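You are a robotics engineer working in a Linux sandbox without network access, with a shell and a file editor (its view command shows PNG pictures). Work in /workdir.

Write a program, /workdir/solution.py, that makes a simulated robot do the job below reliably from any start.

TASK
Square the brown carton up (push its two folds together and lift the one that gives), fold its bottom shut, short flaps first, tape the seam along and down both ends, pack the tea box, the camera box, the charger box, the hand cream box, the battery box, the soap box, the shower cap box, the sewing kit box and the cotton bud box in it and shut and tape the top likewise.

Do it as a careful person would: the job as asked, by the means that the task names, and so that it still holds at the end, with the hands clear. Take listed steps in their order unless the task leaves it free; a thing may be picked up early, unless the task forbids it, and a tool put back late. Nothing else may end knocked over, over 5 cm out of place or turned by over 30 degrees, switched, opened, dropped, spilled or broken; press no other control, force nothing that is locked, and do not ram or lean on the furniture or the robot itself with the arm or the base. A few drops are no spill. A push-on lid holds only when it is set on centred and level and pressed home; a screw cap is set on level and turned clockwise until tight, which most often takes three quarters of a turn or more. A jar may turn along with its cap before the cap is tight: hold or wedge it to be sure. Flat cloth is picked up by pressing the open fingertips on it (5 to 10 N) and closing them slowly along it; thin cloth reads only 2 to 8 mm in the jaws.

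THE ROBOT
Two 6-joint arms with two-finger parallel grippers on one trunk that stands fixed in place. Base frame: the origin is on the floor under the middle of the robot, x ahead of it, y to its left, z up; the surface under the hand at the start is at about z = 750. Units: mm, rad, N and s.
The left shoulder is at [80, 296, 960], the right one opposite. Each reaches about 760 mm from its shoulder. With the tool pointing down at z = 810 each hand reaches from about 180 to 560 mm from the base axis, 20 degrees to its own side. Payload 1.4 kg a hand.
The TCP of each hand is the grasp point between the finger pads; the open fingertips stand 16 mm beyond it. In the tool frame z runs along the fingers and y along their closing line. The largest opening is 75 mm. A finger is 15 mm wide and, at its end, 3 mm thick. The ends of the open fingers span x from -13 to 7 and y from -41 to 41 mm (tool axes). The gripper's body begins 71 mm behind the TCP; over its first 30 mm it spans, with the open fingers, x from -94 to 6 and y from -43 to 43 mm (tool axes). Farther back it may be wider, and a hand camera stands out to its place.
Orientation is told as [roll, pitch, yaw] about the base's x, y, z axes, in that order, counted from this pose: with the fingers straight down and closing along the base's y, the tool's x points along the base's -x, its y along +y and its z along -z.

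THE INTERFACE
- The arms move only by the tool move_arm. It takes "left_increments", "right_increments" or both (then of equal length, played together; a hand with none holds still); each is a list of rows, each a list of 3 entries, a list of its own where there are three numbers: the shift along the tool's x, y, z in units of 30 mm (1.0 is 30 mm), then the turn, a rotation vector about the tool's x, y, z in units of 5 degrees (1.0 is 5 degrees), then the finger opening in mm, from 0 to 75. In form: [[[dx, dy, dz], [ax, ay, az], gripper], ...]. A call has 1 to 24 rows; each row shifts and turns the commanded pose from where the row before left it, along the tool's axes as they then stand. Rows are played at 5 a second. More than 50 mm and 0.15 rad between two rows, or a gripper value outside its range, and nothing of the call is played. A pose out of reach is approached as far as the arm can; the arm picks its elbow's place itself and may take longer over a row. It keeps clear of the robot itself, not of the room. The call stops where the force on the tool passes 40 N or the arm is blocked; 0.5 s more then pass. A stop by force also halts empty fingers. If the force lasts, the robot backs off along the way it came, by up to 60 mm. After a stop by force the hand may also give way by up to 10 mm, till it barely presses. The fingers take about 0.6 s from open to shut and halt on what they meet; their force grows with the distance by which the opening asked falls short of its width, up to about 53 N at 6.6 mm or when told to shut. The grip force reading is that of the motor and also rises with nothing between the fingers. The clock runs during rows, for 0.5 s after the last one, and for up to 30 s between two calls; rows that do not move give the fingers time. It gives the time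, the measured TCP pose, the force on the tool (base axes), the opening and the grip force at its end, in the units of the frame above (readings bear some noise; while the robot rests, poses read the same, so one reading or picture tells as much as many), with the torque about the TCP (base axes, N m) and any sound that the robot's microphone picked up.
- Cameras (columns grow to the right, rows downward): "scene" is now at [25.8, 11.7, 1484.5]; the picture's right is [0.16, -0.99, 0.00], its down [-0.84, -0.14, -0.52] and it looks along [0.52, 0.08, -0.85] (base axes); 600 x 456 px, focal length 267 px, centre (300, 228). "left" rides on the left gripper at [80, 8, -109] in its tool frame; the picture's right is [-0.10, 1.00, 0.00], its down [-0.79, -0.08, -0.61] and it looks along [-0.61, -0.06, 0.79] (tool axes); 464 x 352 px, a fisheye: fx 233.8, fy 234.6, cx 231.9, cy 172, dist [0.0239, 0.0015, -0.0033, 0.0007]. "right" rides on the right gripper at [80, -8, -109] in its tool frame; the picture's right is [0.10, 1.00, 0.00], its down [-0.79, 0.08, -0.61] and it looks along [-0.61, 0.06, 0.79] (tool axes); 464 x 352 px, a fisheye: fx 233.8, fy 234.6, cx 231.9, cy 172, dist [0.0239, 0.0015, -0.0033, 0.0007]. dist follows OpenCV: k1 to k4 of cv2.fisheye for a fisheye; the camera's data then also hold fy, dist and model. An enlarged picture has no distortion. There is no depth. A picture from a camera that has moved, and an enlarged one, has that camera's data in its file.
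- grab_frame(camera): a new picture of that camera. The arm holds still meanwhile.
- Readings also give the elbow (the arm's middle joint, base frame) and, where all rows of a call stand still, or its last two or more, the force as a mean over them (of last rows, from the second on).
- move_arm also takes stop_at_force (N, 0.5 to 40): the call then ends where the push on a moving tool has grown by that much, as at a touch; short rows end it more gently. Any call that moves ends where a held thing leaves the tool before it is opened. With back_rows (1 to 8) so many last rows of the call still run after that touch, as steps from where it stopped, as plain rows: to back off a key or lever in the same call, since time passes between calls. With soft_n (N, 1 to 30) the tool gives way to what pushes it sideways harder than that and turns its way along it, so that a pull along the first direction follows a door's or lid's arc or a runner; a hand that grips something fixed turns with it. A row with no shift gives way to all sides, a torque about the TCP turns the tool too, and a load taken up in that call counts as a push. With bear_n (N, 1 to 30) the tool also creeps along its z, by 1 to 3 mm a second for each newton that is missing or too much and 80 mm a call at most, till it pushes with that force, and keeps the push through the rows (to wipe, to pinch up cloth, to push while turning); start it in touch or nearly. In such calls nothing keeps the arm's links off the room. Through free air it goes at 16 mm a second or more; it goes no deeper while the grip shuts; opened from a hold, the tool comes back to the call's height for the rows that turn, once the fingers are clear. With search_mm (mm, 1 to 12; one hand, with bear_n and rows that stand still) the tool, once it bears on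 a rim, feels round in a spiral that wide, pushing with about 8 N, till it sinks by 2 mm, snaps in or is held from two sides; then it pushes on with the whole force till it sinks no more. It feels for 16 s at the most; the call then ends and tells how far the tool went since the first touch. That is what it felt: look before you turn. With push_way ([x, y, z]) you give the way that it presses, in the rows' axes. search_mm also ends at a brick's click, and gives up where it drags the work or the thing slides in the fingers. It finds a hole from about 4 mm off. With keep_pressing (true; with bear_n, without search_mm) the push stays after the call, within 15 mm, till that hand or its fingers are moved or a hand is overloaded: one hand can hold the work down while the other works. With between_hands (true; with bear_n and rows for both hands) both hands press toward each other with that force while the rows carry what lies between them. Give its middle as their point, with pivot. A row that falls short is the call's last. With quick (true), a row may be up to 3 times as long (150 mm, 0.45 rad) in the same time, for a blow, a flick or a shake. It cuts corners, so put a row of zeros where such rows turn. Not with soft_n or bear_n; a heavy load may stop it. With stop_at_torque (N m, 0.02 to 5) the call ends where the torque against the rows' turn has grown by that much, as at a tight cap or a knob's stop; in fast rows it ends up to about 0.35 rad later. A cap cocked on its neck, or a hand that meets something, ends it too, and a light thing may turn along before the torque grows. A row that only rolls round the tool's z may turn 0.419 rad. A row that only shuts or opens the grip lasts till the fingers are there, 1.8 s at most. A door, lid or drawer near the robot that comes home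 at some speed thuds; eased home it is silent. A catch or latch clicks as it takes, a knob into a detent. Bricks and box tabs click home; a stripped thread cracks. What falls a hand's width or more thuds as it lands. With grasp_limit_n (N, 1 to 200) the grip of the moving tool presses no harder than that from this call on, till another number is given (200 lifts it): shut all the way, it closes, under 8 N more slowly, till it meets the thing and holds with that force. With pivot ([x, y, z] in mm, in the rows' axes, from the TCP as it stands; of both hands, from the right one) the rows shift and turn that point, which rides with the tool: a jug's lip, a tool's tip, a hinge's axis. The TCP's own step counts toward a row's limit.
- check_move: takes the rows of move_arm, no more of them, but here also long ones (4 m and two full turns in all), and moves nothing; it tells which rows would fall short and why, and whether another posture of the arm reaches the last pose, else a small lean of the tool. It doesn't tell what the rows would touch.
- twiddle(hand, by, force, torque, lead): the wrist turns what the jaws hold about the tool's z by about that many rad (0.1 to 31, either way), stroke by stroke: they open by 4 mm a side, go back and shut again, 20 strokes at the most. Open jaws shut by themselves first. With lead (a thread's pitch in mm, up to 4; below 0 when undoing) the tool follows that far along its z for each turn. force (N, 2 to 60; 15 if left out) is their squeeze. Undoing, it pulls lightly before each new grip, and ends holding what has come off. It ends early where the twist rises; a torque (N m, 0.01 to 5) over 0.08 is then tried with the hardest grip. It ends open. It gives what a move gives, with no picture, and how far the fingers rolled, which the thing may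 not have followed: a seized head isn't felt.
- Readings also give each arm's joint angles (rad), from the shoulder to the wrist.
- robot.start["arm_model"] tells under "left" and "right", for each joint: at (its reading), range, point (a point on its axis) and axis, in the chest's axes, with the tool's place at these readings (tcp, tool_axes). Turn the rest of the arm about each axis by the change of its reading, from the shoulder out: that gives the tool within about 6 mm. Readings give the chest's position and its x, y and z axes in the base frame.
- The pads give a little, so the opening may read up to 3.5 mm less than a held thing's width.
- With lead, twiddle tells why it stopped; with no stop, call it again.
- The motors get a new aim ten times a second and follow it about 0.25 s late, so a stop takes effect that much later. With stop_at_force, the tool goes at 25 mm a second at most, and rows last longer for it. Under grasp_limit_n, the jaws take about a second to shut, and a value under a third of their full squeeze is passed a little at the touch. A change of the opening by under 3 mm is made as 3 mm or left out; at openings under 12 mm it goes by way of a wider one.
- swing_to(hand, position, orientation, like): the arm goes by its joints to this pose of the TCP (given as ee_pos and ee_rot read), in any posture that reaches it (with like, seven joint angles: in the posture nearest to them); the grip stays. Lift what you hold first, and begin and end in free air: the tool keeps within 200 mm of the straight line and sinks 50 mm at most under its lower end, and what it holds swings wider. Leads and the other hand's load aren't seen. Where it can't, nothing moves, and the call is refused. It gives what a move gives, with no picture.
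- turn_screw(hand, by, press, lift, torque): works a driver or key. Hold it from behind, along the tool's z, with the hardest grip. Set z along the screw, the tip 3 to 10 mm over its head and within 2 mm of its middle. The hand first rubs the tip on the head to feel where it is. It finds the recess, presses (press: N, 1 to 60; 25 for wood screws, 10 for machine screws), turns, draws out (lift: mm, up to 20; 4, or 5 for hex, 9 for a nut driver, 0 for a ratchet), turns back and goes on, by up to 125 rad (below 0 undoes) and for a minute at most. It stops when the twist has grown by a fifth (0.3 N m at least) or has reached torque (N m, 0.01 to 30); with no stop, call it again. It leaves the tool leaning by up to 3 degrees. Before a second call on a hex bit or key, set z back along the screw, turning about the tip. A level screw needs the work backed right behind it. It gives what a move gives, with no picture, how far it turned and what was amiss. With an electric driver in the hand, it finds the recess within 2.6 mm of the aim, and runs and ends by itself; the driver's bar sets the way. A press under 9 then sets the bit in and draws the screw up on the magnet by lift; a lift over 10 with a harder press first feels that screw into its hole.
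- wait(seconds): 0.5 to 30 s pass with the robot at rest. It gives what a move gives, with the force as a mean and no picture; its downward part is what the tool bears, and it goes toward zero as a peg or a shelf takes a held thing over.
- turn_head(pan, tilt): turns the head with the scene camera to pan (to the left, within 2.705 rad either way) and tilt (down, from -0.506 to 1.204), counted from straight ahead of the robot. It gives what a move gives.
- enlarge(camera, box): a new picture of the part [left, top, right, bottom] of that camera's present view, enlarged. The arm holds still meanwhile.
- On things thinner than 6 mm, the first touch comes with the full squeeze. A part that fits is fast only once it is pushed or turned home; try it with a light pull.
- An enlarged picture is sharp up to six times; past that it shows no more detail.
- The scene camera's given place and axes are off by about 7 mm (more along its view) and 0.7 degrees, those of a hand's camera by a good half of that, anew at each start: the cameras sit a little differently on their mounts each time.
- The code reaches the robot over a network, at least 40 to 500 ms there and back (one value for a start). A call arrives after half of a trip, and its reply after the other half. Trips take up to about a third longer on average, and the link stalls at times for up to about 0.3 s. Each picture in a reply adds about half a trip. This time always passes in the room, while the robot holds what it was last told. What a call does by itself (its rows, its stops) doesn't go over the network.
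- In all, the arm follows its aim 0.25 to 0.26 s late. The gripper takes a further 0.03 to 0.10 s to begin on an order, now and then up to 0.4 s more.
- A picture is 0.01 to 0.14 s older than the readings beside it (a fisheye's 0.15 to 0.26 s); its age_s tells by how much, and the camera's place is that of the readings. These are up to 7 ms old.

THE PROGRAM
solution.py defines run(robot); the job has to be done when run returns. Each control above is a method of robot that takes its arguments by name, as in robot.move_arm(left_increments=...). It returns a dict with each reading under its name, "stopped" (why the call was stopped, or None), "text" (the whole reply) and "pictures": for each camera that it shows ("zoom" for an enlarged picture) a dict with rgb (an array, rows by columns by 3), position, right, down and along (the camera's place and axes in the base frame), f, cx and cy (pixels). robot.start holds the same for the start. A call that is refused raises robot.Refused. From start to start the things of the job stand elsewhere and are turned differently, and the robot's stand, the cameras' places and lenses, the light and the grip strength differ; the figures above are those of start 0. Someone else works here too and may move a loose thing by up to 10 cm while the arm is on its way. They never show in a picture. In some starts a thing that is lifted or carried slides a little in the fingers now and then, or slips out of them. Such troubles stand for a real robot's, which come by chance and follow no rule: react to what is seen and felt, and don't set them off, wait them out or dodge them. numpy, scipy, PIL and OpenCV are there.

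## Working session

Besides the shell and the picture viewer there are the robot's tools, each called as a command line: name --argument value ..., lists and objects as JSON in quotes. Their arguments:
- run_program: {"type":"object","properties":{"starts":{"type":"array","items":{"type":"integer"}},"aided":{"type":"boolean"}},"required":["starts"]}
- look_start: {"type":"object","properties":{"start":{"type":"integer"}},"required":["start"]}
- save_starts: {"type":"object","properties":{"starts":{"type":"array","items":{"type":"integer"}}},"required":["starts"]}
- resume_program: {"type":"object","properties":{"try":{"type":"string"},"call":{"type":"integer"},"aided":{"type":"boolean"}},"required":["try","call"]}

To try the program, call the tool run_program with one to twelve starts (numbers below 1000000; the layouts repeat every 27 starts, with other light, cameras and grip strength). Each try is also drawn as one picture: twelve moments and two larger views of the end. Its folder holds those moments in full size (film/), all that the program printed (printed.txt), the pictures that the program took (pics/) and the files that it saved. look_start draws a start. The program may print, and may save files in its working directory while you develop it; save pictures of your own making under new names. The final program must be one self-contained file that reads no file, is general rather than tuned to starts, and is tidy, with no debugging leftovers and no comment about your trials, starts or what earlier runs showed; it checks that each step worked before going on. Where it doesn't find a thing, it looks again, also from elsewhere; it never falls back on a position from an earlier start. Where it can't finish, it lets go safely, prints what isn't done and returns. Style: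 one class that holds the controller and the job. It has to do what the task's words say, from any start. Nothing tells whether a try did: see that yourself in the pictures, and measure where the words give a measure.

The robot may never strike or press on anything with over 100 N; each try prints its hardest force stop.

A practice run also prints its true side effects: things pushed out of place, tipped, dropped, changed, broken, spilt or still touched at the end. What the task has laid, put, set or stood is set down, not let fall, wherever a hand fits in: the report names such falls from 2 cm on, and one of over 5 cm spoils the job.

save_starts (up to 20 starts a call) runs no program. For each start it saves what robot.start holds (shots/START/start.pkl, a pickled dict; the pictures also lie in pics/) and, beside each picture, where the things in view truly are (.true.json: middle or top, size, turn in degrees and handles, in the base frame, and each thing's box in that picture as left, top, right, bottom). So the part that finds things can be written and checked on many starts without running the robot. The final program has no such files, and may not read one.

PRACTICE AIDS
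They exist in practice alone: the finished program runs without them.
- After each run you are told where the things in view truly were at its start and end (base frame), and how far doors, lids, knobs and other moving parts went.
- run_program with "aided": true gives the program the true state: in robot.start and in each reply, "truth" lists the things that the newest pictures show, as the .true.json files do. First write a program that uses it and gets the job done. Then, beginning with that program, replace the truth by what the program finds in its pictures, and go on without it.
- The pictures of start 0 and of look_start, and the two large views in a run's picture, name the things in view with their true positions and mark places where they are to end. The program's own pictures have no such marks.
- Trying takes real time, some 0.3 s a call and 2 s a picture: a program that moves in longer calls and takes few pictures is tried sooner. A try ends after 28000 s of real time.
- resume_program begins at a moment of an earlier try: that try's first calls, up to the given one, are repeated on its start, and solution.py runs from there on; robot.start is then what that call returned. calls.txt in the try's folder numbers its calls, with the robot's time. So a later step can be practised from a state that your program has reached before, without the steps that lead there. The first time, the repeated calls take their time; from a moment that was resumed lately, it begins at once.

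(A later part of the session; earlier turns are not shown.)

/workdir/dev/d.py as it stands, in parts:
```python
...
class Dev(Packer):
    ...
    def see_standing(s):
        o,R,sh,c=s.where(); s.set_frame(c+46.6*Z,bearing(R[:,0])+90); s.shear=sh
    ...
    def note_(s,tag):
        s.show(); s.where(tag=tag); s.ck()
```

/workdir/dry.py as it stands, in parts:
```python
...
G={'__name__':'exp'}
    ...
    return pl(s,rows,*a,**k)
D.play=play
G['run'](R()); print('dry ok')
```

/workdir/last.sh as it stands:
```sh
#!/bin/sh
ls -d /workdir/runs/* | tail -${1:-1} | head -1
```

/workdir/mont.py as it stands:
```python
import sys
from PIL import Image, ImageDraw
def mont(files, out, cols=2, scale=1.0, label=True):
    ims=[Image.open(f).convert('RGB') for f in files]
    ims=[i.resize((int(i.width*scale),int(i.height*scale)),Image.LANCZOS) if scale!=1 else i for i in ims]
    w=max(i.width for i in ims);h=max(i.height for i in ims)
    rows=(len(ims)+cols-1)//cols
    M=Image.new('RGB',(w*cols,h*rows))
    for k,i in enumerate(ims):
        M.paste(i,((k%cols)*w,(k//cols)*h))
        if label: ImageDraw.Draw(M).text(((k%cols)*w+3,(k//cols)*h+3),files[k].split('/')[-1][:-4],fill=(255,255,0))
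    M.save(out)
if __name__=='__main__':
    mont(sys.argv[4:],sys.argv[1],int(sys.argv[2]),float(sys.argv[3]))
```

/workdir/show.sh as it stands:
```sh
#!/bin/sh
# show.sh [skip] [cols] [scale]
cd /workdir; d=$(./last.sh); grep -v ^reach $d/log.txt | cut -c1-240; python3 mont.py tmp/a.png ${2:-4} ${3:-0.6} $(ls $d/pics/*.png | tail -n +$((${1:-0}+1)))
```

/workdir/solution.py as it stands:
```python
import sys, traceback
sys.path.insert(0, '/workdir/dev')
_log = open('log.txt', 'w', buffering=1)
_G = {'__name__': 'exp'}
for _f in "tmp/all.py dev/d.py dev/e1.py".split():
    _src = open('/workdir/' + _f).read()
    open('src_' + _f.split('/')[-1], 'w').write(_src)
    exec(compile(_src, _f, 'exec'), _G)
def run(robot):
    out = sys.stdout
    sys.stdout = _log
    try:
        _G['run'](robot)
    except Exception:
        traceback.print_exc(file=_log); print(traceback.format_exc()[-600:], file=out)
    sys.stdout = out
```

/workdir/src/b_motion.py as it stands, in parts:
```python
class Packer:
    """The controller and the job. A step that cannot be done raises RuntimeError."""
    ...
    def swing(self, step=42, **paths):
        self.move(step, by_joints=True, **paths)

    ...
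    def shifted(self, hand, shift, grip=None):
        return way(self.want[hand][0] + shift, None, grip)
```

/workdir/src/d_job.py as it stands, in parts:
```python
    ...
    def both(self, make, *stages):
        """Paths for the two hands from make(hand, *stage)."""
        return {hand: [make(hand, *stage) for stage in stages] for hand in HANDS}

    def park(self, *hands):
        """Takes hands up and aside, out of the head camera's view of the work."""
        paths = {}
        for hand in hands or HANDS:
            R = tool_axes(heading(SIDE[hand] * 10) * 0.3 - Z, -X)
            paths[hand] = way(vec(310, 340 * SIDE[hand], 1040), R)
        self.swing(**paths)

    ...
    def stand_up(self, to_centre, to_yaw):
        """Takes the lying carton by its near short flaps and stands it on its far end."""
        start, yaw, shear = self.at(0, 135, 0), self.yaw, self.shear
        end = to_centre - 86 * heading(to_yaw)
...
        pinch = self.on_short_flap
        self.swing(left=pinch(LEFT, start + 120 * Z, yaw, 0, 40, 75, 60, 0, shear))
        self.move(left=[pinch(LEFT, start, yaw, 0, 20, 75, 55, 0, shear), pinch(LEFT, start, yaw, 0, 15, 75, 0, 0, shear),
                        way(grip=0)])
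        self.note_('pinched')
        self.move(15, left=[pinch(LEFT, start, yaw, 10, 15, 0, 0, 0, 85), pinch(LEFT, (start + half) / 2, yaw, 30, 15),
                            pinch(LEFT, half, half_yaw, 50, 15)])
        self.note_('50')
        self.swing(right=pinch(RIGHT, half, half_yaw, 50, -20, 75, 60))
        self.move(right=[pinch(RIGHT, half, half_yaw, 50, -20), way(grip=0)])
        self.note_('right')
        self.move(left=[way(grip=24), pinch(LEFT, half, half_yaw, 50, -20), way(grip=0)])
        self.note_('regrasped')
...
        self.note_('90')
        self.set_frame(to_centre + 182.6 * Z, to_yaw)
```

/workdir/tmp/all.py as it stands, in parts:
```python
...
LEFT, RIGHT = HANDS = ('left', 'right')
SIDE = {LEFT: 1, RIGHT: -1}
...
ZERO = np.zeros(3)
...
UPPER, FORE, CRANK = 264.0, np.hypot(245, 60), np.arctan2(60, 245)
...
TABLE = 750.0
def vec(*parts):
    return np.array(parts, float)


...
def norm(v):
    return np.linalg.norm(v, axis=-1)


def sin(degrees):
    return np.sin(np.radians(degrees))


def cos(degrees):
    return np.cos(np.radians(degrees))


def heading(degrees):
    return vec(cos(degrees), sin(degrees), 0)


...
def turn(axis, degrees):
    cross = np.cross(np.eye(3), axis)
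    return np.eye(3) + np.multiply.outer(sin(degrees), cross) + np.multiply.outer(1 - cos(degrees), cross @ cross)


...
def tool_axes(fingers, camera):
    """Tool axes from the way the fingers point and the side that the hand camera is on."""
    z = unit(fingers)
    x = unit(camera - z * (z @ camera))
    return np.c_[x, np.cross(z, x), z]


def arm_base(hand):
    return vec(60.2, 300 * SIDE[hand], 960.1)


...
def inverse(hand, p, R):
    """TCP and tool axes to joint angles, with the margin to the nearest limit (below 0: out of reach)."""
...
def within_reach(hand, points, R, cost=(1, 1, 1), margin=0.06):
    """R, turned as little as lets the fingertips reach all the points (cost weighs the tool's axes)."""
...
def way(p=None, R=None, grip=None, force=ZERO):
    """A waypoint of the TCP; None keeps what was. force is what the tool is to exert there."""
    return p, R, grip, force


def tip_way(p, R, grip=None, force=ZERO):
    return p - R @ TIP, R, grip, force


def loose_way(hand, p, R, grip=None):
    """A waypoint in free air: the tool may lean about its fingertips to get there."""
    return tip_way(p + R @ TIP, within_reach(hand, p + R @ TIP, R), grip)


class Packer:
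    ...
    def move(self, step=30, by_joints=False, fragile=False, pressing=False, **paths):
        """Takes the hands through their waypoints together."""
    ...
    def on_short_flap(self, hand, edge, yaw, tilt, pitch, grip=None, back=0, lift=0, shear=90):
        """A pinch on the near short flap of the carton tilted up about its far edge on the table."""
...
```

resume_program --try "runs/063_start1" --call 15 --aided true

```text
start 1: the program ran to its end; ended at 77 s after 24 calls; force stops 0; side effects: post carton left bottom is still touched; post carton right bottom is still touched; picture: runs/064_start1/film.png
truly, at the start (base frame, mm): brown carton middle [470.0, -60.0, 752.0], turned -90.0 degrees; tea box middle [409.0, 318.0, 773.0], turned -147.0 degrees; brown carton inside top [425.0, -60.0, 838.0], turned -90.0 degrees; camera box middle [517.0, 304.0, 772.0], turned 94.0 degrees; charger box middle [616.0, 211.0, 767.0], turned -134.0 degrees; hand cream box middle [540.0, 130.0, 768.0], turned -87.0 degrees; battery box middle [711.0, -104.0, 764.0], turned -3.0 degrees; soap box middle [449.0, 214.0, 762.0], turned 11.0 degrees; shower cap box middle [713.0, 95.0, 762.0], turned -14.0 degrees; sewing kit box middle [340.0, 221.0, 760.0], turned 140.0 degrees; cotton bud box middle [660.0, -239.0, 761.0], turned 65.0 degrees; blue tape gun middle [488.0, -461.0, 779.0], turned 2.0 degrees; brown carton back bottom flap middle [376.0, -230.0, 762.0], turned to 0.0 degrees (shut 90.0, open 0.0); brown carton left bottom flap middle [380.0, -25.0, 759.0], turned to 0.0 degrees (shut 90.0, open 0.0); brown carton left wall middle [470.0, -25.0, 759.0], turned to 2.0 degrees (shut 90.0, open 0.0); brown carton front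 bottom flap middle [376.0, -60.0, 752.0], turned to 0.0 degrees (shut 90.0, open 0.0)
truly, at the end (base frame, mm): brown carton middle [355.0, -114.0, 885.0], turned -76.0 degrees; tea box middle [409.0, 318.0, 773.0], turned -147.0 degrees; brown carton inside top [437.0, -94.0, 935.0], turned -76.0 degrees; camera box middle [517.0, 304.0, 772.0], turned 94.0 degrees; charger box middle [616.0, 211.0, 767.0], turned -134.0 degrees; hand cream box middle [542.0, 161.0, 768.0], turned -91.0 degrees; soap box middle [449.0, 214.0, 762.0], turned 11.0 degrees; shower cap box middle [713.0, 95.0, 762.0], turned -14.0 degrees; sewing kit box middle [340.0, 221.0, 760.0], turned 140.0 degrees; cotton bud box middle [660.0, -239.0, 761.0], turned 65.0 degrees; brown carton right bottom flap middle [464.0, -219.0, 980.0], turned to 2.1 degrees (shut 90.0, open 0.0); brown carton left bottom flap middle [407.0, 18.0, 980.0], turned to -1.7 degrees (shut 90.0, open 0.0); brown carton right wall middle [469.0, -219.0, 890.0], turned to 85.0 degrees (shut 90.0, open 0.0); brown carton left wall middle [413.0, 18.0, 890.0], turned to 85.0 degrees (shut 90.0, open 0.0); brown carton back bottom flap middle [521.0, -89.0, 989.0], turned to 0.0 degrees (shut 90.0, open 0.0); brown carton front bottom flap middle [350.0, -115.0, 979.0], turned to 0.0 degrees (shut 90.0, open 0.0)
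truly, parts that move: brown carton back bottom flap turns from 90 (shut) to 0 (open) degrees: 0 at the start, 0 to 0 on the way, 0 at the end; brown carton left bottom flap turns from 90 (shut) to 0 (open) degrees: 0 at the start, -2.5 to 0.5 on the way, -1.7 at the end; brown carton left wall turns from 90 (shut) to 0 (open) degrees: 2 at the start, 2 to 93 on the way, 85 at the end; brown carton front bottom flap turns from 90 (shut) to 0 (open) degrees: 0 at the start, 0 to 0 on the way, 0 at the end; brown carton back wall turns from 90 (shut) to 0 (open) degrees: 178 at the start, 55 to 178 on the way, 90.6 at the end; brown carton back top flap turns from 90 (shut) to 0 (open) degrees: 0 at the start, 0 to 0 on the way, 0 at the end; brown carton left top flap turns from 90 (shut) to 0 (open) degrees: 0 at the start, 0 to 0 on the way, 0 at the end; brown carton front top flap turns from 90 (shut) to 0 (open) degrees: 0 at the start, 0 to 0 on the way, 0 at the end
```

```bash
cd /workdir; ./show.sh 0 4 0.6
```

```text
 l p=[465.1 118.8 757. ] err=[-13.6  12.1  -7.2] [2.5 3.3 1.1] F=[-1.6, 3.9, 11.8] op=0.0
 r p=[ 469.7 -321.1  771. ] err=[-3.4 10.8  3.4] [1.4 1.  1. ] F=[2.3, -5.8, 1.7] op=9.8
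 l p=[463.9 115.2 758.7] err=[-14.8   8.5  -5.5] [1.7 3.6 0.5] F=[-6.7, 16.9, 12.9] op=0.0
 r p=[ 467.6 -317.3  771.7] err=[-5.5 14.6  4.1] [2.  1.3 1. ] F=[2.7, -14.6, 2.6] op=9.2
   carton mid=[491.8 -87.9 834.5] yaw=0 phi=360 roll=0 shear=74 n=7 {} []
--ck 27  t 55.0
 l p=[375.   35.4 838.7] err=[-0.8  4.3 -2.8] [0.9 0.  0.4] F=[-1.0, 0.8, 0.9] op=2.5
 r p=[ 308.5 -340.4 1039.2] err=[-1.5 -0.4 -0.8] [-0.1  0.2  0. ] F=[2.7, 0.8, 1.3] op=10.1
  pinched carton mid=[491.4 -87.6 835.1] yaw=-0 phi=360 roll=0 shear=75 n=8 {} []
--ck 30  t 61.8
 l p=[ 432.1   32.3 1006.2] err=[4.9 1.9 1.8] [ 0.4 -0.9  0.5] F=[-5.7, 5.0, -3.2] op=2.5
 r p=[ 308.5 -340.4 1039.2] err=[-1.5 -0.4 -0.8] [-0.1  0.2  0. ] F=[2.1, 0.5, 1.1] op=10.1
  50 carton mid=[518.8 -90.8 907.8] yaw=7 phi=48 roll=0 shear=89 n=7 {} []
--ck 32  t 65.2
 l p=[ 430.4   36.5 1005.8] err=[3.2 6.1 1.4] [ 1.4 -0.5  0.2] F=[-1.0, 2.2, -0.3] op=2.5
 r p=[ 449.4 -211.8 1003.1] err=[ 1.1 -1.1 -1.3] [-1.8 -0.   0.6] F=[-3.1, -1.6, -0.3] op=2.8
  right carton mid=[517.7 -85.  906.8] yaw=8 phi=49 roll=0 shear=88 n=7 {'rb': 3} []
--ck 35  t 69.9
 l p=[ 427.5   33.9 1003.4] err=[ 0.3  3.5 -1. ] [ 1.7  0.3 -0.2] F=[2.9, -2.2, 1.5] op=2.5
 r p=[ 449.3 -211.5 1003.1] err=[ 1.  -0.8 -1.3] [-1.5 -0.   0.4] F=[-2.0, -0.6, 0.5] op=2.8
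  regrasped carton mid=[518.9 -85.2 907.4] yaw=7 phi=49 roll=0 shear=87 n=7 {'rb': 3} []
--ck 37  t 74.1
 l p=[ 412.3   27.2 1019.1] err=[-2.6  7.  15.1] [ 0.8 -1.4 -1.1] F=[-6.8, 7.2, 0.7] op=2.5
 r p=[ 457.6 -219.6 1015.1] err=[ 0.7 -1.5 11.1] [-0.3 -2.1  0.9] F=[-4.5, -0.9, 4.8] op=2.8
  90 carton mid=[ 440.1 -100.9  890.1] yaw=14 phi=87 roll=0 shear=85 n=8 {} []
--ck 39  t 76.8
```

```bash
cd /workdir
cat > tmp/s1.py <<'EOF'
exec(open('tmp/all.py').read()); np.set_printoptions(precision=2,suppress=True,linewidth=200)
def handpts(o=0):
    S=[]
    for sg in(-1,1):
        S+=[(0,sg*(o/2+1),13,4),(-5,sg*(o/2+3),0,9),(-14,sg*(o/2+5),-18,15),(-8,sg*(o/2+8),-40,15),(-40,sg*(o/2+6),-40,17)]
        S+=[(x,sg*25,-69,19) for x in(-12,-45,-79)]
    S+=[(-44,0,-105,32),(-44,0,-135,34),(20,0,-122,10),(50,0,-122,10),(88,0,-118,18),(-44,0,-170,40),(5,0,-175,40),(-88,0,-175,38)]
    return np.array(S,float)
GUN=np.array([(187,33,z,13) for z in(-14,14)]+[(175,6,0,6),(150,25,12,20),(150,25,-12,20)]+[(79+30*np.cos(a),-29.5-30*np.sin(a),z,25) for a in np.arange(6)*np.pi/3 for z in(-4,4)]+[(x,0,0,16) for x in(-30,-60,-92)],float)
def spheres(h,p,R,o=0,gun=False):
    q,m=inverse(h,p,R); az=-SIDE[h]*q[0]; r=vec(np.cos(az),np.sin(az),0); e=q[1]+q[2]-CRANK
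    S0=arm_base(h)+20*r; E=S0+UPPER*(r*np.sin(q[1])+Z*np.cos(q[1])); W=E+FORE*(r*np.sin(e)+Z*np.cos(e))
    f=q[1]+q[2]; E2=W-245*(r*np.sin(f)+Z*np.cos(f))
    A=[np.r_[S0+(E-S0)*t,45] for t in np.linspace(0,1,6)]+[np.r_[E2+(W-E2)*t,45-10*t] for t in np.linspace(0,1,7)]
    H=np.r_[handpts(o),GUN] if gun else handpts(o)
    return np.r_[np.array(A),np.c_[p+H[:,:3]@R.T,H[:,3]]]
def gap(A,B): return (np.linalg.norm(A[:,None,:3]-B[None,:,:3],axis=2)-A[:,None,3]-B[None,:,3]).min()
class F:
    def __init__(k,c,yaw): k.c=vec(*c); k.yaw=yaw; k.u=heading(yaw-90); k.v=heading(yaw)
    def at(k,a,b,z): return k.c+a*k.u+b*k.v+z*Z
    def gun(k,a,z,lean,tilt=0,skew=0):
        u=heading(k.yaw-90+skew); nose=-Z*cos(lean)+u*sin(lean); R=turn(u,-tilt)@tool_axes(np.cross(Z,u),nose)
        return k.at(a,0,z)-R@vec(187,33,0),R
EOF
cat > tmp/t7.py <<'EOF'
exec(open('tmp/s1.py').read())
def anchor(k,SR):
    res=[(-99,)]
    for a in(-90,-50,-10,30):
      for l in(20,35,50,62):
        for az in(-120,-100,-80,-60):
          for ro in(-90,-45,0,45,90):
            z=heading(az)*sin(l)-Z*cos(l); R=tool_axes(z,-Z)@turn(Z,ro); p=k.at(a,62,7)-17*z
            if inverse(LEFT,p,R)[1]<.1: continue
            S=spheres(LEFT,p,R); lo=S[14:][(S[14:,2]-S[14:,3])<k.c[2]+2]
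            if len(lo) and (np.abs((lo[:,:3]-k.c)@k.v)-lo[:,3]<90).any(): continue
            res.append((round(gap(S,SR)),a,l,az,ro))
    return max(res)
for z in(932,851):
 for x,y in((400,-60),(400,-130),(400,-200),(460,-60),(460,-130),(460,-200),(460,-260),(510,-130),(510,-200)):
  out=[]
  for yaw in(15,25,35,45):
    k=F((x,y,z),yaw)
    ms=max(min(inverse(RIGHT,*k.gun(a,zz,12,t))[1] for a,zz in((160,-60),(135,20))) for t in(0,8))
    W=[k.gun(a,zz,l) for a,zz,l in((-120,20,52),(-135,-45,52))]; me=min(inverse(RIGHT,*w)[1] for w in W)
    SR=np.concatenate([spheres(RIGHT,*w,22,True) for w in W])
    out.append(f'{yaw}: s{ms:.2f} e{me:.2f} {anchor(k,SR) if min(ms,me)>-.05 else ""}'.ljust(44))
  print(z,x,y,*out)
EOF
time python3 tmp/t7.py
```

```text
932 400 -60 15: s0.64 e0.44 (-14, -90, 50, -80, 0)       25: s0.73 e0.55 (15, -50, 50, -80, 0)        35: s0.85 e0.65 (26, -90, 50, -80, -45)      45: s0.88 e0.58 (43, -50, 50, -80, -45)     
932 400 -130 15: s0.62 e0.47 (-1, -90, 50, -100, 0)       25: s0.72 e0.57 (12, -90, 62, -100, -90)     35: s0.84 e0.58 (41, -90, 62, -100, -90)     45: s0.69 e0.44 (65, 30, 62, -100, -90)     
932 400 -200 15: s0.65 e0.52 (-4, -90, 35, -80, 0)        25: s0.77 e0.57 (19, -90, 62, -100, -90)     35: s0.65 e0.39 (55, -50, 62, -100, -45)     45: s0.50 e0.21 (94, -10, 62, -100, -45)    
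932 460 -60 15: s0.84 e0.55 (-20, -90, 50, -80, 0)       25: s0.95 e0.68 (4, -90, 35, -80, 0)         35: s1.05 e0.67 (13, -90, 62, -100, 0)       45: s0.87 e0.59 (37, -90, 50, -80, -45)     
932 460 -130 15: s0.81 e0.60 (-19, -90, 50, -80, 0)       25: s0.94 e0.65 (2, -90, 35, -80, 0)         35: s0.87 e0.58 (28, -90, 62, -100, -90)     45: s0.70 e0.47 (58, -50, 62, -100, -90)    
932 460 -200 15: s0.85 e0.64 (-24, -50, 50, -80, 0)       25: s0.86 e0.58 (-1, -90, 62, -100, 0)       35: s0.69 e0.45 (41, -90, 62, -100, -90)     45: s0.54 e0.25 (65, -50, 62, -100, -45)    
932 460 -260 15: s0.87 e0.58 (-26, -90, 62, -80, -90)     25: s0.70 e0.46 (12, -90, 62, -100, 0)       35: s0.55 e0.26 (28, -90, 50, -80, -45)      45: s0.41 e0.10 (55, -10, 62, -80, 0)       
932 510 -130 15: s1.00 e0.70 (-26, -90, 62, -80, -90)     25: s1.06 e0.68 (-17, -90, 35, -60, 0)       35: s0.88 e0.60 (7, -90, 62, -100, 0)        45: s0.71 e0.54 (41, -90, 62, -100, -45)    
932 510 -200 15: s1.04 e0.67 (-29, -90, 62, -80, -90)     25: s0.89 e0.60 (-14, -90, 62, -100, 45)     35: s0.72 e0.53 (18, -90, 50, -80, -45)      45: s0.56 e0.32 (46, -10, 62, -80, 0)       
851 400 -60 15: s0.43 e0.44 (-5, -90, 50, -80, 0)        25: s0.53 e0.48 (23, -50, 35, -80, 0)        35: s0.66 e0.35 (32, -10, 62, -80, 0)        45: s0.79 e0.22 (47, -50, 50, -80, -45)     
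851 400 -130 15: s0.40 e0.44 (27, -90, 50, -100, -45)     25: s0.52 e0.31 (37, -90, 50, -100, -45)     35: s0.65 e0.19 (43, -10, 50, -80, 0)        45: s0.69 e0.08 (71, -10, 62, -100, 0)      
851 400 -200 15: s0.44 e0.28 (13, -50, 50, -100, 0)       25: s0.57 e0.16 (37, -90, 50, -100, -45)     35: s0.65 e0.05 (62, -50, 62, -100, -45)     45: s0.50 e-0.06                            
851 460 -60 15: s0.65 e0.55 (-4, -90, 50, -80, 0)        25: s0.74 e0.52 (17, -50, 50, -80, 0)        35: s0.80 e0.37 (34, -10, 62, -80, 0)        45: s0.87 e0.24 (46, -50, 50, -80, -45)     
851 460 -130 15: s0.62 e0.49 (7, -90, 50, -100, 0)        25: s0.75 e0.35 (20, -10, 50, -80, 0)        35: s0.82 e0.22 (40, -90, 62, -100, -45)     45: s0.70 e0.09 (63, -50, 62, -100, -90)    
851 460 -200 15: s0.66 e0.33 (-3, -90, 35, -80, 0)        25: s0.80 e0.20 (18, -90, 62, -100, -90)     35: s0.69 e0.08 (42, -50, 62, -100, -45)     45: s0.54 e-0.03 (74, -10, 62, -100, 0)     
851 460 -260 15: s0.74 e0.21 (-24, -90, 50, -80, 0)       25: s0.70 e0.09 (16, -90, 62, -100, 0)       35: s0.55 e-0.03 (41, -90, 62, -100, -90)    45: s0.41 e-0.12                            
851 510 -130 15: s0.76 e0.54 (-8, -90, 50, -80, 0)        25: s0.82 e0.39 (6, -50, 50, -80, 0)         35: s0.88 e0.26 (28, -90, 50, -80, -45)      45: s0.71 e0.13 (48, -50, 50, -80, -45)     
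851 510 -200 15: s0.78 e0.38 (-15, -90, 50, -80, 0)       25: s0.85 e0.25 (-6, -90, 62, -100, 0)       35: s0.72 e0.12 (28, -90, 50, -80, -45)      45: s0.56 e0.01 (51, -10, 62, -80, 0)       
real	0m6.446s
user	0m6.303s
sys	0m0.119s
```

```bash
cd /workdir; cat > tmp/t8.py <<'EOF'
exec(open('tmp/s1.py').read())
def tipm(h,p,R): return float(inverse(h,p-R@TIP,R)[1])
def bar(k,a,z,l,sk=0,ro=0):
    u=heading(k.yaw-90-sk); R=turn(u,ro)@tool_axes(-u*sin(l)-Z*cos(l),-u); return tipm(RIGHT,k.at(a,-30,z),R)
def lp(k,be,sg,p=20):
    t=Z*cos(be)-sg*k.v*sin(be); z=k.u*cos(p)-t*sin(p); return float(inverse(LEFT,k.at(-108,84*sg,4)+62*t,tool_axes(z,-t))[1])
for z in(932,851):
 for x,y in((400,0),(400,-60),(400,-130),(400,-200),(450,0),(450,-60),(450,-130),(450,-200)):
  out=[]
  for yaw in(12,20,28,36):
    k=F((x,y,z),yaw)
    b=lambda **o:min(bar(k,-55,zz,36,**o) for zz in(-10,50))
    out.append(f'{yaw}: bar{b():5.2f} {b(ro=-10):5.2f} {b(ro=-10,sk=8):5.2f} push{min(bar(k,a,zz,25,ro=-10) for a,zz in((150,60),(50,10))):5.2f} L{min(lp(k,be,sg) for be in(0,45,80) for sg in(1,-1)):5.2f} |')
  print(z,x,y,*out)
EOF
python3 tmp/t8.py
```

```text
932 400 0 12: bar 0.06  0.07 -0.12 push-0.12 L 0.03 | 20: bar 0.25  0.17  0.08 push-0.31 L-0.02 | 28: bar 0.26  0.00  0.18 push-0.60 L-0.05 | 36: bar 0.10 -0.18  0.02 push-0.60 L-0.05 |
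932 400 -60 12: bar 0.23  0.24  0.06 push-0.18 L 0.09 | 20: bar 0.35  0.12  0.25 push-0.36 L 0.05 | 28: bar 0.21 -0.02  0.13 push-0.64 L 0.04 | 36: bar 0.07 -0.16 -0.01 push-0.64 L 0.06 |
932 400 -130 12: bar 0.37  0.16  0.29 push-0.28 L 0.17 | 20: bar 0.24  0.03  0.16 push-0.47 L 0.16 | 28: bar 0.11 -0.08  0.03 push-0.67 L 0.16 | 36: bar-0.01 -0.19 -0.08 push-0.67 L 0.20 |
932 400 -200 12: bar 0.22  0.03  0.15 push-0.42 L 0.29 | 20: bar 0.10 -0.07  0.03 push-0.69 L 0.28 | 28: bar-0.00 -0.17 -0.07 push-0.69 L 0.31 | 36: bar-0.10 -0.25 -0.17 push-0.68 L 0.33 |
932 450 0 12: bar 0.13  0.14 -0.04 push-0.33 L 0.03 | 20: bar 0.26 -0.06  0.15 push-0.55 L 0.09 | 28: bar 0.07 -0.41 -0.02 push-0.58 L 0.05 | 36: bar-0.15 -0.49 -0.27 push-0.91 L 0.03 |
932 450 -60 12: bar 0.29  0.12  0.12 push-0.40 L 0.09 | 20: bar 0.22 -0.05  0.14 push-0.60 L 0.14 | 28: bar 0.05 -0.24 -0.04 push-0.60 L 0.12 | 36: bar-0.12 -0.51 -0.21 push-0.88 L 0.12 |
932 450 -130 12: bar 0.28  0.04  0.20 push-0.63 L 0.23 | 20: bar 0.13 -0.11  0.05 push-0.63 L 0.23 | 28: bar-0.02 -0.26 -0.10 push-0.63 L 0.23 | 36: bar-0.16 -0.41 -0.24 push-0.91 L 0.25 |
932 450 -200 12: bar 0.14 -0.07  0.06 push-0.65 L 0.37 | 20: bar 0.01 -0.20 -0.07 push-0.65 L 0.35 | 28: bar-0.12 -0.32 -0.19 push-0.77 L 0.36 | 36: bar-0.24 -0.44 -0.31 push-1.02 L 0.39 |
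851 400 0 12: bar 0.06  0.07 -0.12 push 0.19 L-0.47 | 20: bar 0.25  0.26  0.08 push 0.03 L-0.61 | 28: bar 0.44  0.30  0.27 push-0.18 L-0.69 | 36: bar 0.40  0.14  0.31 push-0.47 L-0.69 |
851 400 -60 12: bar 0.23  0.24  0.06 push 0.13 L-0.35 | 20: bar 0.42  0.41  0.25 push-0.02 L-0.43 | 28: bar 0.50  0.27  0.42 push-0.21 L-0.45 | 36: bar 0.36  0.14  0.28 push-0.50 L-0.41 |
851 400 -130 12: bar 0.46  0.46  0.29 push 0.04 L-0.18 | 20: bar 0.54  0.33  0.46 push-0.10 L-0.21 | 28: bar 0.41  0.21  0.33 push-0.29 L-0.20 | 36: bar 0.28  0.10  0.21 push-0.53 L-0.15 |
851 400 -200 12: bar 0.53  0.33  0.45 push-0.08 L 0.00 | 20: bar 0.40  0.22  0.33 push-0.23 L-0.01 | 28: bar 0.29  0.12  0.22 push-0.54 L 0.02 | 36: bar 0.19  0.04  0.12 push-0.54 L 0.05 |
851 450 0 12: bar 0.13  0.14 -0.04 push 0.04 L-0.24 | 20: bar 0.32  0.27  0.15 push-0.23 L-0.36 | 28: bar 0.39  0.08  0.29 push-0.43 L-0.44 | 36: bar 0.20 -0.14  0.11 push-0.63 L-0.47 |
851 450 -60 12: bar 0.29  0.30  0.12 push-0.02 L-0.17 | 20: bar 0.48  0.25  0.31 push-0.28 L-0.24 | 28: bar 0.35  0.09  0.26 push-0.46 L-0.28 | 36: bar 0.19 -0.08  0.10 push-0.60 L-0.27 |
851 450 -130 12: bar 0.50  0.33  0.33 push-0.12 L-0.04 | 20: bar 0.42  0.19  0.34 push-0.49 L-0.08 | 28: bar 0.28  0.05  0.19 push-0.50 L-0.09 | 36: bar 0.14 -0.08  0.06 push-0.63 L-0.06 |
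851 450 -200 12: bar 0.44  0.22  0.36 push-0.30 L 0.11 | 20: bar 0.30  0.09  0.22 push-0.51 L 0.09 | 28: bar 0.18 -0.02  0.10 push-0.51 L 0.10 | 36: bar 0.06 -0.12 -0.01 push-0.75 L 0.15 |
```

```bash
cd /workdir; cat > tmp/t9.py <<'EOF'
exec(open('tmp/t8.py').read().split('for z in')[0])
for z in(932,851):
 for x,y in((400,-60),(400,-130),(450,-60),(450,-130),(450,-200)):
  for yaw in(25,):
    k=F((x,y,z),yaw)
    for sg in(1,-1):
      print(z,x,y,yaw,'back ' if sg>0 else 'front',*[f'p{p}: '+' '.join(f'{lp(k,be,sg,p):5.2f}' for be in(0,35,65,80))+' |' for p in(10,25,40,55)])
EOF
python3 tmp/t9.py
```

```text
932 400 -60 25 back  p10:  0.69  0.45  0.25 -0.04 | p25:  0.82  0.60  0.32  0.09 | p40:  0.99  0.80  0.45  0.25 | p55:  0.66  1.04  0.65  0.47 |
932 400 -60 25 front p10:  0.37  0.42  0.39  0.13 | p25:  0.63  0.70  0.39  0.30 | p40:  0.91  0.69  0.28  0.10 | p55:  0.82  0.62  0.26 -0.25 |
932 400 -130 25 back  p10:  0.82  0.59  0.32  0.07 | p25:  0.98  0.75  0.53  0.21 | p40:  1.09  0.98  0.69  0.38 | p55:  0.66  1.17  0.72  0.57 |
932 400 -130 25 front p10:  0.54  0.57  0.40  0.18 | p25:  0.80  0.83  0.57  0.45 | p40:  1.10  0.81  0.38  0.23 | p55:  0.81  0.73  0.32  0.11 |
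932 450 -60 25 back  p10:  0.66  0.62  0.33  0.06 | p25:  0.79  0.75  0.46  0.16 | p40:  0.96  0.94  0.58  0.30 | p55:  0.56  1.18  0.76  0.48 |
932 450 -60 25 front p10:  0.49  0.59  0.47  0.24 | p25:  0.74  0.65  0.35  0.26 | p40:  1.04  0.66  0.26  0.08 | p55:  0.79  0.49 -0.02 -0.66 |
932 450 -130 25 back  p10:  0.83  0.76  0.38  0.16 | p25:  0.93  0.90  0.61  0.27 | p40:  0.88  1.12  0.80  0.42 | p55:  0.32  1.16  0.82  0.63 |
932 450 -130 25 front p10:  0.66  0.73  0.49  0.29 | p25:  0.91  0.80  0.50  0.43 | p40:  1.20  0.75  0.34  0.18 | p55:  0.77  0.57  0.31 -0.13 |
932 450 -200 25 back  p10:  0.98  0.80  0.47  0.28 | p25:  1.05  1.11  0.70  0.40 | p40:  0.59  1.29  0.98  0.57 | p55: -0.00  0.73  0.74  0.61 |
932 450 -200 25 front p10:  0.88  0.81  0.55  0.38 | p25:  1.14  0.93  0.64  0.57 | p40:  1.09  0.84  0.44  0.30 | p55:  0.46  0.28  0.21  0.12 |
851 400 -60 25 back  p10:  0.59  0.27 -0.27 -0.52 | p25:  0.79  0.43  0.01 -0.40 | p40:  0.99  0.60  0.33 -0.18 | p55:  0.97  0.82  0.55  0.10 |
851 400 -60 25 front p10:  0.19  0.28 -0.04 -0.23 | p25:  0.40  0.53  0.39  0.17 | p40:  0.66  0.69  0.28  0.10 | p55:  0.95  0.75  0.33 -0.06 |
851 400 -130 25 back  p10:  0.60  0.32 -0.09 -0.30 | p25:  0.89  0.61  0.18 -0.15 | p40:  1.11  0.80  0.50  0.06 | p55:  0.97  1.06  0.72  0.34 |
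851 400 -130 25 front p10:  0.40  0.32  0.04 -0.13 | p25:  0.60  0.68  0.51  0.17 | p40:  0.87  0.81  0.38  0.23 | p55:  1.12  0.80  0.32  0.11 |
851 450 -60 25 back  p10:  0.66  0.37 -0.10 -0.32 | p25:  0.79  0.61  0.12 -0.24 | p40:  0.96  0.76  0.39 -0.07 | p55:  0.87  0.97  0.67  0.15 |
851 450 -60 25 front p10:  0.34  0.39  0.13 -0.05 | p25:  0.53  0.65  0.35  0.26 | p40:  0.80  0.66  0.26  0.08 | p55:  1.09  0.73  0.23 -0.47 |
851 450 -130 25 back  p10:  0.69  0.41  0.03 -0.16 | p25:  0.93  0.77  0.26 -0.05 | p40:  1.06  0.95  0.54  0.13 | p55:  0.71  1.21  0.82  0.36 |
851 450 -130 25 front p10:  0.49  0.42  0.18  0.03 | p25:  0.72  0.80  0.50  0.33 | p40:  1.00  0.75  0.34  0.18 | p55:  1.08  0.77  0.32  0.10 |
851 450 -200 25 back  p10:  0.73  0.49  0.18  0.02 | p25:  1.05  0.90  0.41  0.14 | p40:  0.94  1.20  0.70  0.33 | p55:  0.36  1.06  0.74  0.58 |
851 450 -200 25 front p10:  0.57  0.50  0.28  0.15 | p25:  0.97  0.93  0.64  0.40 | p40:  1.26  0.84  0.44  0.30 | p55:  0.85  0.60  0.34  0.12 |
```

```bash
cd /workdir; cat > tmp/t10.py <<'EOF'
exec(open('tmp/t8.py').read().split('for z in')[0])
def anchor(k,SR):
    res=[(-99,)]
    for a in(-90,-50,-10):
      for l in(35,45,55,65):
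        for az in(-115,-100,-85,-70):
          for ro in(-90,-60,-30,0,30):
            z=heading(az)*sin(l)-Z*cos(l); R=tool_axes(z,-Z)@turn(Z,ro); p=k.at(a,66,7)-17*z
            if inverse(LEFT,p,R)[1]<.1: continue
            S=spheres(LEFT,p,R); lo=S[14:][(S[14:,2]-S[14:,3])<k.c[2]+2]
            if len(lo) and (np.abs((lo[:,:3]-k.c)@k.v)-lo[:,3]<90).any(): continue
            res.append((round(gap(S,SR)),a,l,az,ro))
    return max(res)
for z in(932,851):
 for x,y in((400,-60),(400,-130),(450,-60),(450,-130)):
  for yaw in(24,30):
    k=F((x,y,z),yaw); out=[f'bar {min(bar(k,-55,zz,36) for zz in(-10,50)):.2f} {min(bar(k,-55,zz,36,ro=7) for zz in(-10,50)):.2f}']
    for l,t,sk in((52,0,0),(52,8,0),(52,-8,0),(52,0,8),(52,8,8)):
      W=[k.gun(a,zz,l,t,sk) for a,zz in((-120,20),(-135,-45))]; me=min(inverse(RIGHT,*w)[1] for w in W)
      out.append(f'| {me:.2f} {anchor(k,np.concatenate([spheres(RIGHT,*w,22,True) for w in W]))}'.replace(', ',','))
    print(z,x,y,yaw,*out)
print(F((400,0,932),0).gun(0,0,12,8))
EOF
python3 tmp/t10.py
```

```text
932 400 -60 24 bar 0.28 0.44 | 0.53 (15,-90,45,-85,-30) | 0.59 (3,-90,45,-85,-30) | 0.32 (21,-50,45,-70,0) | 0.66 (22,-90,45,-85,-30) | 0.72 (9,-50,55,-85,0)
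932 400 -60 30 bar 0.17 0.33 | 0.60 (24,-90,45,-85,-30) | 0.66 (12,-50,55,-85,-30) | 0.28 (32,-90,65,-85,-60) | 0.64 (32,-90,65,-85,-60) | 0.79 (20,-50,45,-85,0)
932 400 -130 24 bar 0.17 0.32 | 0.56 (10,-90,65,-100,-60) | 0.63 (7,-90,35,-85,-30) | 0.18 (31,-90,65,-100,-30) | 0.60 (30,-90,65,-100,-30) | 0.75 (11,-90,65,-100,-60)
932 400 -130 30 bar 0.08 0.22 | 0.60 (32,-90,65,-100,-30) | 0.69 (15,-90,65,-100,-60) | 0.16 (42,-90,65,-100,-30) | 0.57 (43,-90,65,-100,-60) | 0.79 (33,-90,65,-100,-30)
932 450 -60 24 bar 0.14 0.32 | 0.64 (10,-90,45,-85,0) | 0.69 (-7,-90,55,-85,-30) | 0.38 (19,-50,45,-70,0) | 0.71 (13,-90,45,-85,0) | 0.83 (6,-90,45,-85,-30)
932 450 -60 30 bar 0.01 0.20 | 0.71 (14,-50,45,-70,0) | 0.77 (8,-90,45,-85,-30) | 0.33 (21,-90,55,-85,-60) | 0.66 (20,-90,55,-85,-60) | 0.91 (11,-90,45,-85,-30)
932 450 -130 24 bar 0.05 0.22 | 0.65 (2,-90,35,-70,0) | 0.74 (-6,-90,45,-85,0) | 0.26 (9,-90,65,-85,-60) | 0.61 (10,-90,65,-85,-60) | 0.88 (-2,-90,35,-85,0)
932 450 -130 30 bar -0.05 0.10 | 0.61 (15,-90,65,-100,-90) | 0.82 (-2,-90,45,-85,0) | 0.22 (35,-90,65,-85,-60) | 0.58 (35,-90,65,-85,-60) | 0.84 (15,-90,65,-100,-90)
851 400 -60 24 bar 0.51 0.51 | 0.50 (24,-50,45,-85,0) | 0.59 (14,-90,65,-100,-30) | 0.08 (29,-90,65,-85,-60) | 0.42 (30,-50,55,-85,-30) | 0.72 (25,-50,55,-85,-30)
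851 400 -60 30 bar 0.47 0.63 | 0.42 (32,-50,55,-85,-30) | 0.66 (26,-50,55,-85,-30) | 0.01 (36,-90,65,-85,-60) | 0.34 (37,-90,65,-85,-60) | 0.70 (31,-50,55,-85,-30)
851 400 -130 24 bar 0.47 0.62 | 0.33 (40,-90,65,-100,-30) | 0.63 (28,-90,65,-100,-60) | -0.11 (40,-90,65,-100,-30) | 0.25 (41,-90,65,-100,-30) | 0.63 (35,-90,65,-100,-60)
851 400 -130 30 bar 0.37 0.52 | 0.25 (43,-50,45,-85,-30) | 0.65 (41,-90,65,-100,-60) | -0.18 (50,-50,65,-100,0) | 0.18 (46,-10,65,-85,0) | 0.56 (42,-90,65,-100,-60)
851 450 -60 24 bar 0.43 0.57 | 0.53 (22,-90,65,-100,0) | 0.69 (9,-90,65,-100,0) | 0.15 (29,-50,55,-85,-30) | 0.44 (33,-50,55,-85,-30) | 0.78 (26,-50,55,-85,-30)
851 450 -60 30 bar 0.31 0.49 | 0.44 (33,-50,55,-85,-30) | 0.77 (27,-50,55,-85,-30) | 0.07 (40,-90,65,-85,-60) | 0.36 (40,-90,65,-85,-60) | 0.70 (31,-50,55,-85,-30)
851 450 -130 24 bar 0.35 0.51 | 0.35 (27,-50,45,-85,0) | 0.72 (17,-50,55,-100,0) | -0.04 (36,-90,65,-100,0) | 0.28 (30,-50,55,-85,-30) | 0.63 (23,-50,55,-85,-30)
851 450 -130 30 bar 0.24 0.40 | 0.28 (39,-90,65,-100,-30) | 0.64 (29,-50,45,-85,-30) | -0.11 (42,-50,55,-85,-30) | 0.21 (42,-50,55,-85,-30) | 0.56 (37,-90,65,-100,-30)
(array([ 426.41,    6.6 , 1119.93]), array([[-0.14, -0.03,  0.99],
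       [-0.21,  0.98,  0.  ],
       [-0.97, -0.21, -0.14]]))
```

```bash
cd /workdir; cat >> src/d_job.py <<'EOF'

    def holding_short_flap(self, hand, fold, grip=None, back=0):
        """The pinch that stand_up ends with, its flap folded inward by an angle."""
        flap = Z * cos(fold) + SIDE[hand] * self.u * sin(fold)
        fingers = self.v * sin(20) - flap * cos(20)
        p = self.at(-121 * SIDE[hand], 6, 0) + 71 * flap - back * fingers
        return way(p, tool_axes(fingers, -self.v), grip)

    # ---------------------------------------------------------------- folding

    def crease_right_flap(self):
        """Bends one short flap in, which keeps the open carton from folding flat again."""
        hold = self.holding_short_flap
        self.move(left=[way(grip=24), self.withdrawn(LEFT, 50), self.fingertip(LEFT, -210, 20, 110, 50)])
        self.move(15, right=[hold(RIGHT, fold) for fold in (15, 30, 45, 52, 30)])
        self.move(right=[way(grip=24), hold(RIGHT, 30, back=50)])

    def fingertip(self, hand, a, b, z, lean, grip=None, force=ZERO):
        """A fingertip over the carton, the hand leaning out over its own end."""
        inward = self.u * SIDE[hand]
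        if hand == LEFT:
            return tip_way(self.at(a, b, z), tool_axes(inward * sin(lean) - Z * cos(lean), -Z), grip, force)
        R = tool_axes(inward * sin(lean) - Z * cos(lean) + 0.45 * self.v, -self.v)
        return tip_way(self.at(a, b, z), within_reach(hand, self.at(a, b, z), R), grip, force)

    def bar(self, a, z):
        """The right hand with the slope of its fingers level, to hold both short flaps down."""
        R = turn(self.u, 6) @ tool_axes(-self.u * sin(36) - Z * cos(36), -self.u)
        return tip_way(self.at(a, -24, z), within_reach(RIGHT, self.at(a, -24, z), R, (1, 2, 3), 0.04), 0)

    def fold_short_flaps(self):
        def push(hand, a, z):
            return self.fingertip(hand, -a * SIDE[hand], 20 if hand == LEFT else 0, z, 50 if hand == LEFT else 30, 0)

        self.swing(**self.both(push, (190, 110)))
        self.move(**self.both(push, (165, 58)))
        self.move(12, **self.both(push, (125, 58), (85, 48), (66, 20), (62, -14)))
        self.note_('pushed')
        self.move(15, left=push(LEFT, 78, -2), right=push(RIGHT, 70, 40))
        self.move(right=push(RIGHT, 90, 130))
        self.swing(right=self.bar(-10, 125))
        self.note_('over')
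        self.move(15, right=[self.bar(-20, 75), self.bar(-45, 30), self.bar(-50, -8)])
        self.note_('bar')
        self.move(left=[push(LEFT, 100, 25), push(LEFT, 200, 60)])

    def on_long_flap(self, side, fold, grip=None, back=0):
        """The left hand at the left end of the back (side 1) or front (-1) long flap."""
        flap, pitch = Z * cos(fold) - side * self.v * sin(fold), 32 if side > 0 else 22
        fingers = self.u * cos(pitch) - flap * sin(pitch)
        return way(self.at(-110, 84 * side, 4) + 52 * flap - back * fingers, tool_axes(fingers, -flap), grip)

    def fold_long_flaps(self):
        pinch, tip = self.on_long_flap, self.fingertip
        self.swing(left=pinch(1, 0, 60, 70))
        self.move(left=[pinch(1, 0), way(grip=0)])
        self.move(12, left=[pinch(1, fold) for fold in (15, 30, 48)])
        self.note_('back 48')
        self.move(right=[self.bar(-40, 70), self.bar(0, 130)])
        self.move(12, left=pinch(1, 66))
        self.swing(right=tip(RIGHT, 85, 30, 120, 25, 0))
        self.move(15, right=[tip(RIGHT, 70, 30, 60, 25), tip(RIGHT, 70, 30, 30, 25)])
        self.move(left=[way(grip=14), pinch(1, 66, back=55)])
        self.move(12, right=tip(RIGHT, 70, 30, 6, 25, 0, -6 * Z))
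        self.note_('back flat')
        self.move(left=[pinch(-1, 0, 60, 70), pinch(-1, 0), way(grip=0)])
        self.move(12, left=[pinch(-1, fold) for fold in (15, 30, 45, 60, 76)])
        self.note_('front')
        self.move(15, right=[tip(RIGHT, 70, 40, 30, 25), self.straddle(RIGHT, 85, 30)])
        self.move(12, right=[self.straddle(RIGHT, 70), self.straddle(RIGHT, 22, -2)])
        self.note_('hop')
        self.move(left=[way(grip=14), pinch(-1, 76, back=55)])
        self.move(12, right=self.straddle(RIGHT, 7, -7))
        self.move(left=[tip(LEFT, -190, 0, 60, 35, 60), self.straddle(LEFT, 40)])
        self.move(12, left=self.straddle(LEFT, 7, -12))
        self.move(right=[self.straddle(RIGHT, 7), self.straddle(RIGHT, 50), tip(RIGHT, 160, -40, 130, 25)])

    def straddle(self, hand, z, force=0, b=0):
        """Open fingertips on both long flaps, one each side of the seam."""
        p = self.at(-80 if hand == LEFT else 65, b, z)
        R = tool_axes(self.u * SIDE[hand] * sin(32) - Z * cos(32), -self.u * SIDE[hand])
        return tip_way(p, within_reach(hand, p, R, (2, 1, 1), 0.04), 60 if hand == LEFT else 75, force * Z)
EOF
python3 - <<'EOF'
p='/workdir/src/d_job.py'; s=open(p).read()
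s=s.replace("self.straddle(RIGHT, 85, 30)","self.straddle(RIGHT, 85, b=20)")
open(p,'w').write(s)
p='/workdir/src/b_motion.py'; s=open(p).read()
s+='''
    def withdrawn(self, hand, distance):
        return self.shifted(hand, -distance * self.want[hand][1][:, 2])
'''
open(p,'w').write(s)
p='/workdir/dry.py'; s=open(p).read()
s=s.replace("D.play=play","""D.play=play
wr=G['within_reach']
def wr2(h,P,R,*a,**k):
    Q=wr(h,P,R,*a,**k); d=np.degrees(G['rotvec'](R.T@Q))
    if np.linalg.norm(d)>13: print('  lean',sys._getframe(1).f_code.co_name,sys._getframe(2).f_lineno,h,d.round())
    return Q
G['within_reach']=wr2""")
open(p,'w').write(s)
EOF
cat > dev/e1.py <<'EOF'
def run(robot):
    s=Dev(robot,resume=(64,27))
    n=s.note_; s.note_=lambda t:0
    s.stand_up(vec(440,-125,TABLE),28); s.note_=n; n('up')
    s.crease_right_flap(); s.park(RIGHT); s.see_standing(); s.ck()
    s.fold_short_flaps()
    s.fold_long_flaps(); n('shut')
EOF
python3 dry.py
```

```text
  body stand_up 420 left [180.9  29.8 893.7]Traceback (most recent call last):
  File "/workdir/dry.py", line 30, in <module>
    G['run'](R()); print('dry ok')
    ~~~~~~~~^^^^^
  File "dev/e1.py", line 4, in run
    s.stand_up(vec(440,-125,TABLE),28); s.note_=n; n('up')
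    ~~~~~~~~~~^^^^^^^^^^^^^^^^^^^^^^^^
  File "tmp/all.py", line 431, in stand_up
    self.move(15, **self.both(pinch, (0.6 * half + 0.4 * end, half_yaw, 66, -20, 0, 0, 8),
    ~~~~~~~~~^^^^^^^^^^^^^^^^^^^^^^^^^^^^^^^^^^^^^^^^^^^^^^^^^^^^^^^^^^^^^^^^^^^^^^^^^^^^^
                              (end, to_yaw, 82, -20, 0, 0, 8), (end, to_yaw, 90, -20)))
                              ^^^^^^^^^^^^^^^^^^^^^^^^^^^^^^^^^^^^^^^^^^^^^^^^^^^^^^^^^
  File "tmp/all.py", line 200, in move
    p, R = forward(hand, self.leg(hand, a, b, 16, by_joints))
                         ~~~~~~~~^^^^^^^^^^^^^^^^^^^^^^^^^^^
  File "tmp/all.py", line 223, in leg
    raise RuntimeError(f'the {hand} hand cannot reach {np.round(b[0])}')
RuntimeError: the left hand cannot reach [ 357.  -32. 1022.]
```

```bash
cd /workdir; cat > tmp/t11.py <<'EOF'
exec(open('tmp/s1.py').read())
for x,y in((400,-125),(440,-125),(440,-90)):
  for yaw in(15,28):
    end=vec(x,y,750)-86*heading(yaw)
    print(x,y,yaw,*[f'{rel}: '+' '.join(f'{inverse(h,*Packer.on_short_flap(None,h,end,yaw,t,rel,0,0,l)[:2])[1]:5.2f}' for h in HANDS for t,l in((80,8),(90,0)))+' |' for rel in(-20,-30,-40,-50)])
EOF
python3 tmp/t11.py
```

```text
400 -125 15 -20:  0.12  0.07  0.60  0.43 | -30:  0.22  0.23  0.82  0.68 | -40:  0.32  0.38  0.91  0.93 | -50:  0.42  0.53  0.72  0.96 |
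400 -125 28 -20: -0.15 -0.03  0.57  0.37 | -30: -0.15  0.03  0.79  0.63 | -40: -0.18  0.07  1.03  0.89 | -50: -0.26  0.08  0.84  1.09 |
440 -125 15 -20:  0.09 -0.10  0.60  0.37 | -30:  0.25  0.18  0.84  0.65 | -40:  0.40  0.38  1.03  0.92 | -50:  0.54  0.58  0.83  1.10 |
440 -125 28 -20: -0.21 -0.17  0.54  0.28 | -30: -0.15 -0.03  0.79  0.58 | -40: -0.12  0.07  1.05  0.86 | -50: -0.15  0.14  0.96  1.14 |
440 -90 15 -20:  0.21  0.10  0.60  0.36 | -30:  0.36  0.30  0.85  0.65 | -40:  0.51  0.49  1.04  0.92 | -50:  0.56  0.68  0.84  1.12 |
440 -90 28 -20: -0.02  0.02  0.55  0.26 | -30:  0.02  0.12  0.82  0.58 | -40:  0.05  0.21  1.08  0.87 | -50:  0.04  0.28  0.96  1.16 |
```

```bash
cd /workdir; python3 - <<'EOF'
p='/workdir/src/d_job.py'; s=open(p).read()
s=s.replace("50, -20","50, -35").replace("half, half_yaw = 0.65 * start + 0.35 * end, (yaw + to_yaw) / 2","half, half_yaw = 0.65 * start + 0.35 * end, to_yaw / 4")
i=s.index("        self.move(15, **self.both(pinch, (0.6 * half"); j=s.index("        self.note_('90')")
s=s[:i]+'''        self.move(15, **self.both(pinch, (0.6 * half + 0.4 * end, to_yaw / 3, 66, -35, 0, 0, 8),
                                  (end + 15 * Y, to_yaw / 2, 84, -35, 0, 0, 8), (end, to_yaw, 93, -35, 0, 0, 8),
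                                  (end, to_yaw, 90, -35, 0, 0, -3)))
'''+s[j:]
s=s.replace("fingers = self.v * sin(20) - flap * cos(20)","fingers = self.v * sin(35) - flap * cos(35)").replace("(15, 30, 45, 52, 30)","(15, 30, 48, 28)").replace("hold(RIGHT, 30, back=50)","hold(RIGHT, 28, back=55)")
open(p,'w').write(s)
EOF
sed -i 's/vec(440,-125,TABLE)/vec(440,-105,TABLE)/' dev/e1.py; python3 dry.py
```

```text
  body stand_up 420 left [180.9  29.8 893.7]Traceback (most recent call last):
  File "/workdir/dry.py", line 30, in <module>
    G['run'](R()); print('dry ok')
    ~~~~~~~~^^^^^
  File "dev/e1.py", line 5, in run
    s.crease_right_flap(); s.park(RIGHT); s.see_standing(); s.ck()
    ~~~~~~~~~~~~~~~~~~~^^
  File "tmp/all.py", line 449, in crease_right_flap
    self.move(left=[way(grip=24), self.withdrawn(LEFT, 50), self.fingertip(LEFT, -210, 20, 110, 50)])
    ~~~~~~~~~^^^^^^^^^^^^^^^^^^^^^^^^^^^^^^^^^^^^^^^^^^^^^^^^^^^^^^^^^^^^^^^^^^^^^^^^^^^^^^^^^^^^^^^^
  File "tmp/all.py", line 200, in move
    p, R = forward(hand, self.leg(hand, a, b, 16, by_joints))
                         ~~~~~~~~^^^^^^^^^^^^^^^^^^^^^^^^^^^
  File "tmp/all.py", line 223, in leg
    raise RuntimeError(f'the {hand} hand cannot reach {np.round(b[0])}')
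RuntimeError: the left hand cannot reach [ 363.   -9. 1042.]
```

```bash
cd /workdir; python3 - <<'EOF'
p='/workdir/src/b_motion.py'; s=open(p).read()
s=s.replace("        return self.shifted(hand, -distance * self.want[hand][1][:, 2])","        p, R = self.want[hand][:2]\n        return loose_way(hand, p - distance * R[:, 2], R)")
open(p,'w').write(s)
p='/workdir/src/d_job.py'; s=open(p).read()
s=s.replace("self.move(left=[way(grip=24), self.withdrawn(LEFT, 50), self.fingertip(LEFT, -210, 20, 110, 50)])","self.move(left=[way(grip=40), self.withdrawn(LEFT, 60)])\n        self.swing(left=self.fingertip(LEFT, -230, 20, 130, 50))")
open(p,'w').write(s)
EOF
python3 dry.py
```

```text
  body stand_up 421 left [180.9  29.8 893.7]
  lean fingertip 470 right [  6. -12.  -0.]
  lean straddle 506 right [ 12.  18. -12.]
  lean straddle 507 right [12. 12. -0.]
  lean straddle 513 right [ 6. 18. -6.]
  tight fold_long_flaps 513 right -0.0 [ 473.  -188.2 1014.3] [ 12.  33.  54.  88.  68. -89.]
dry ok
```

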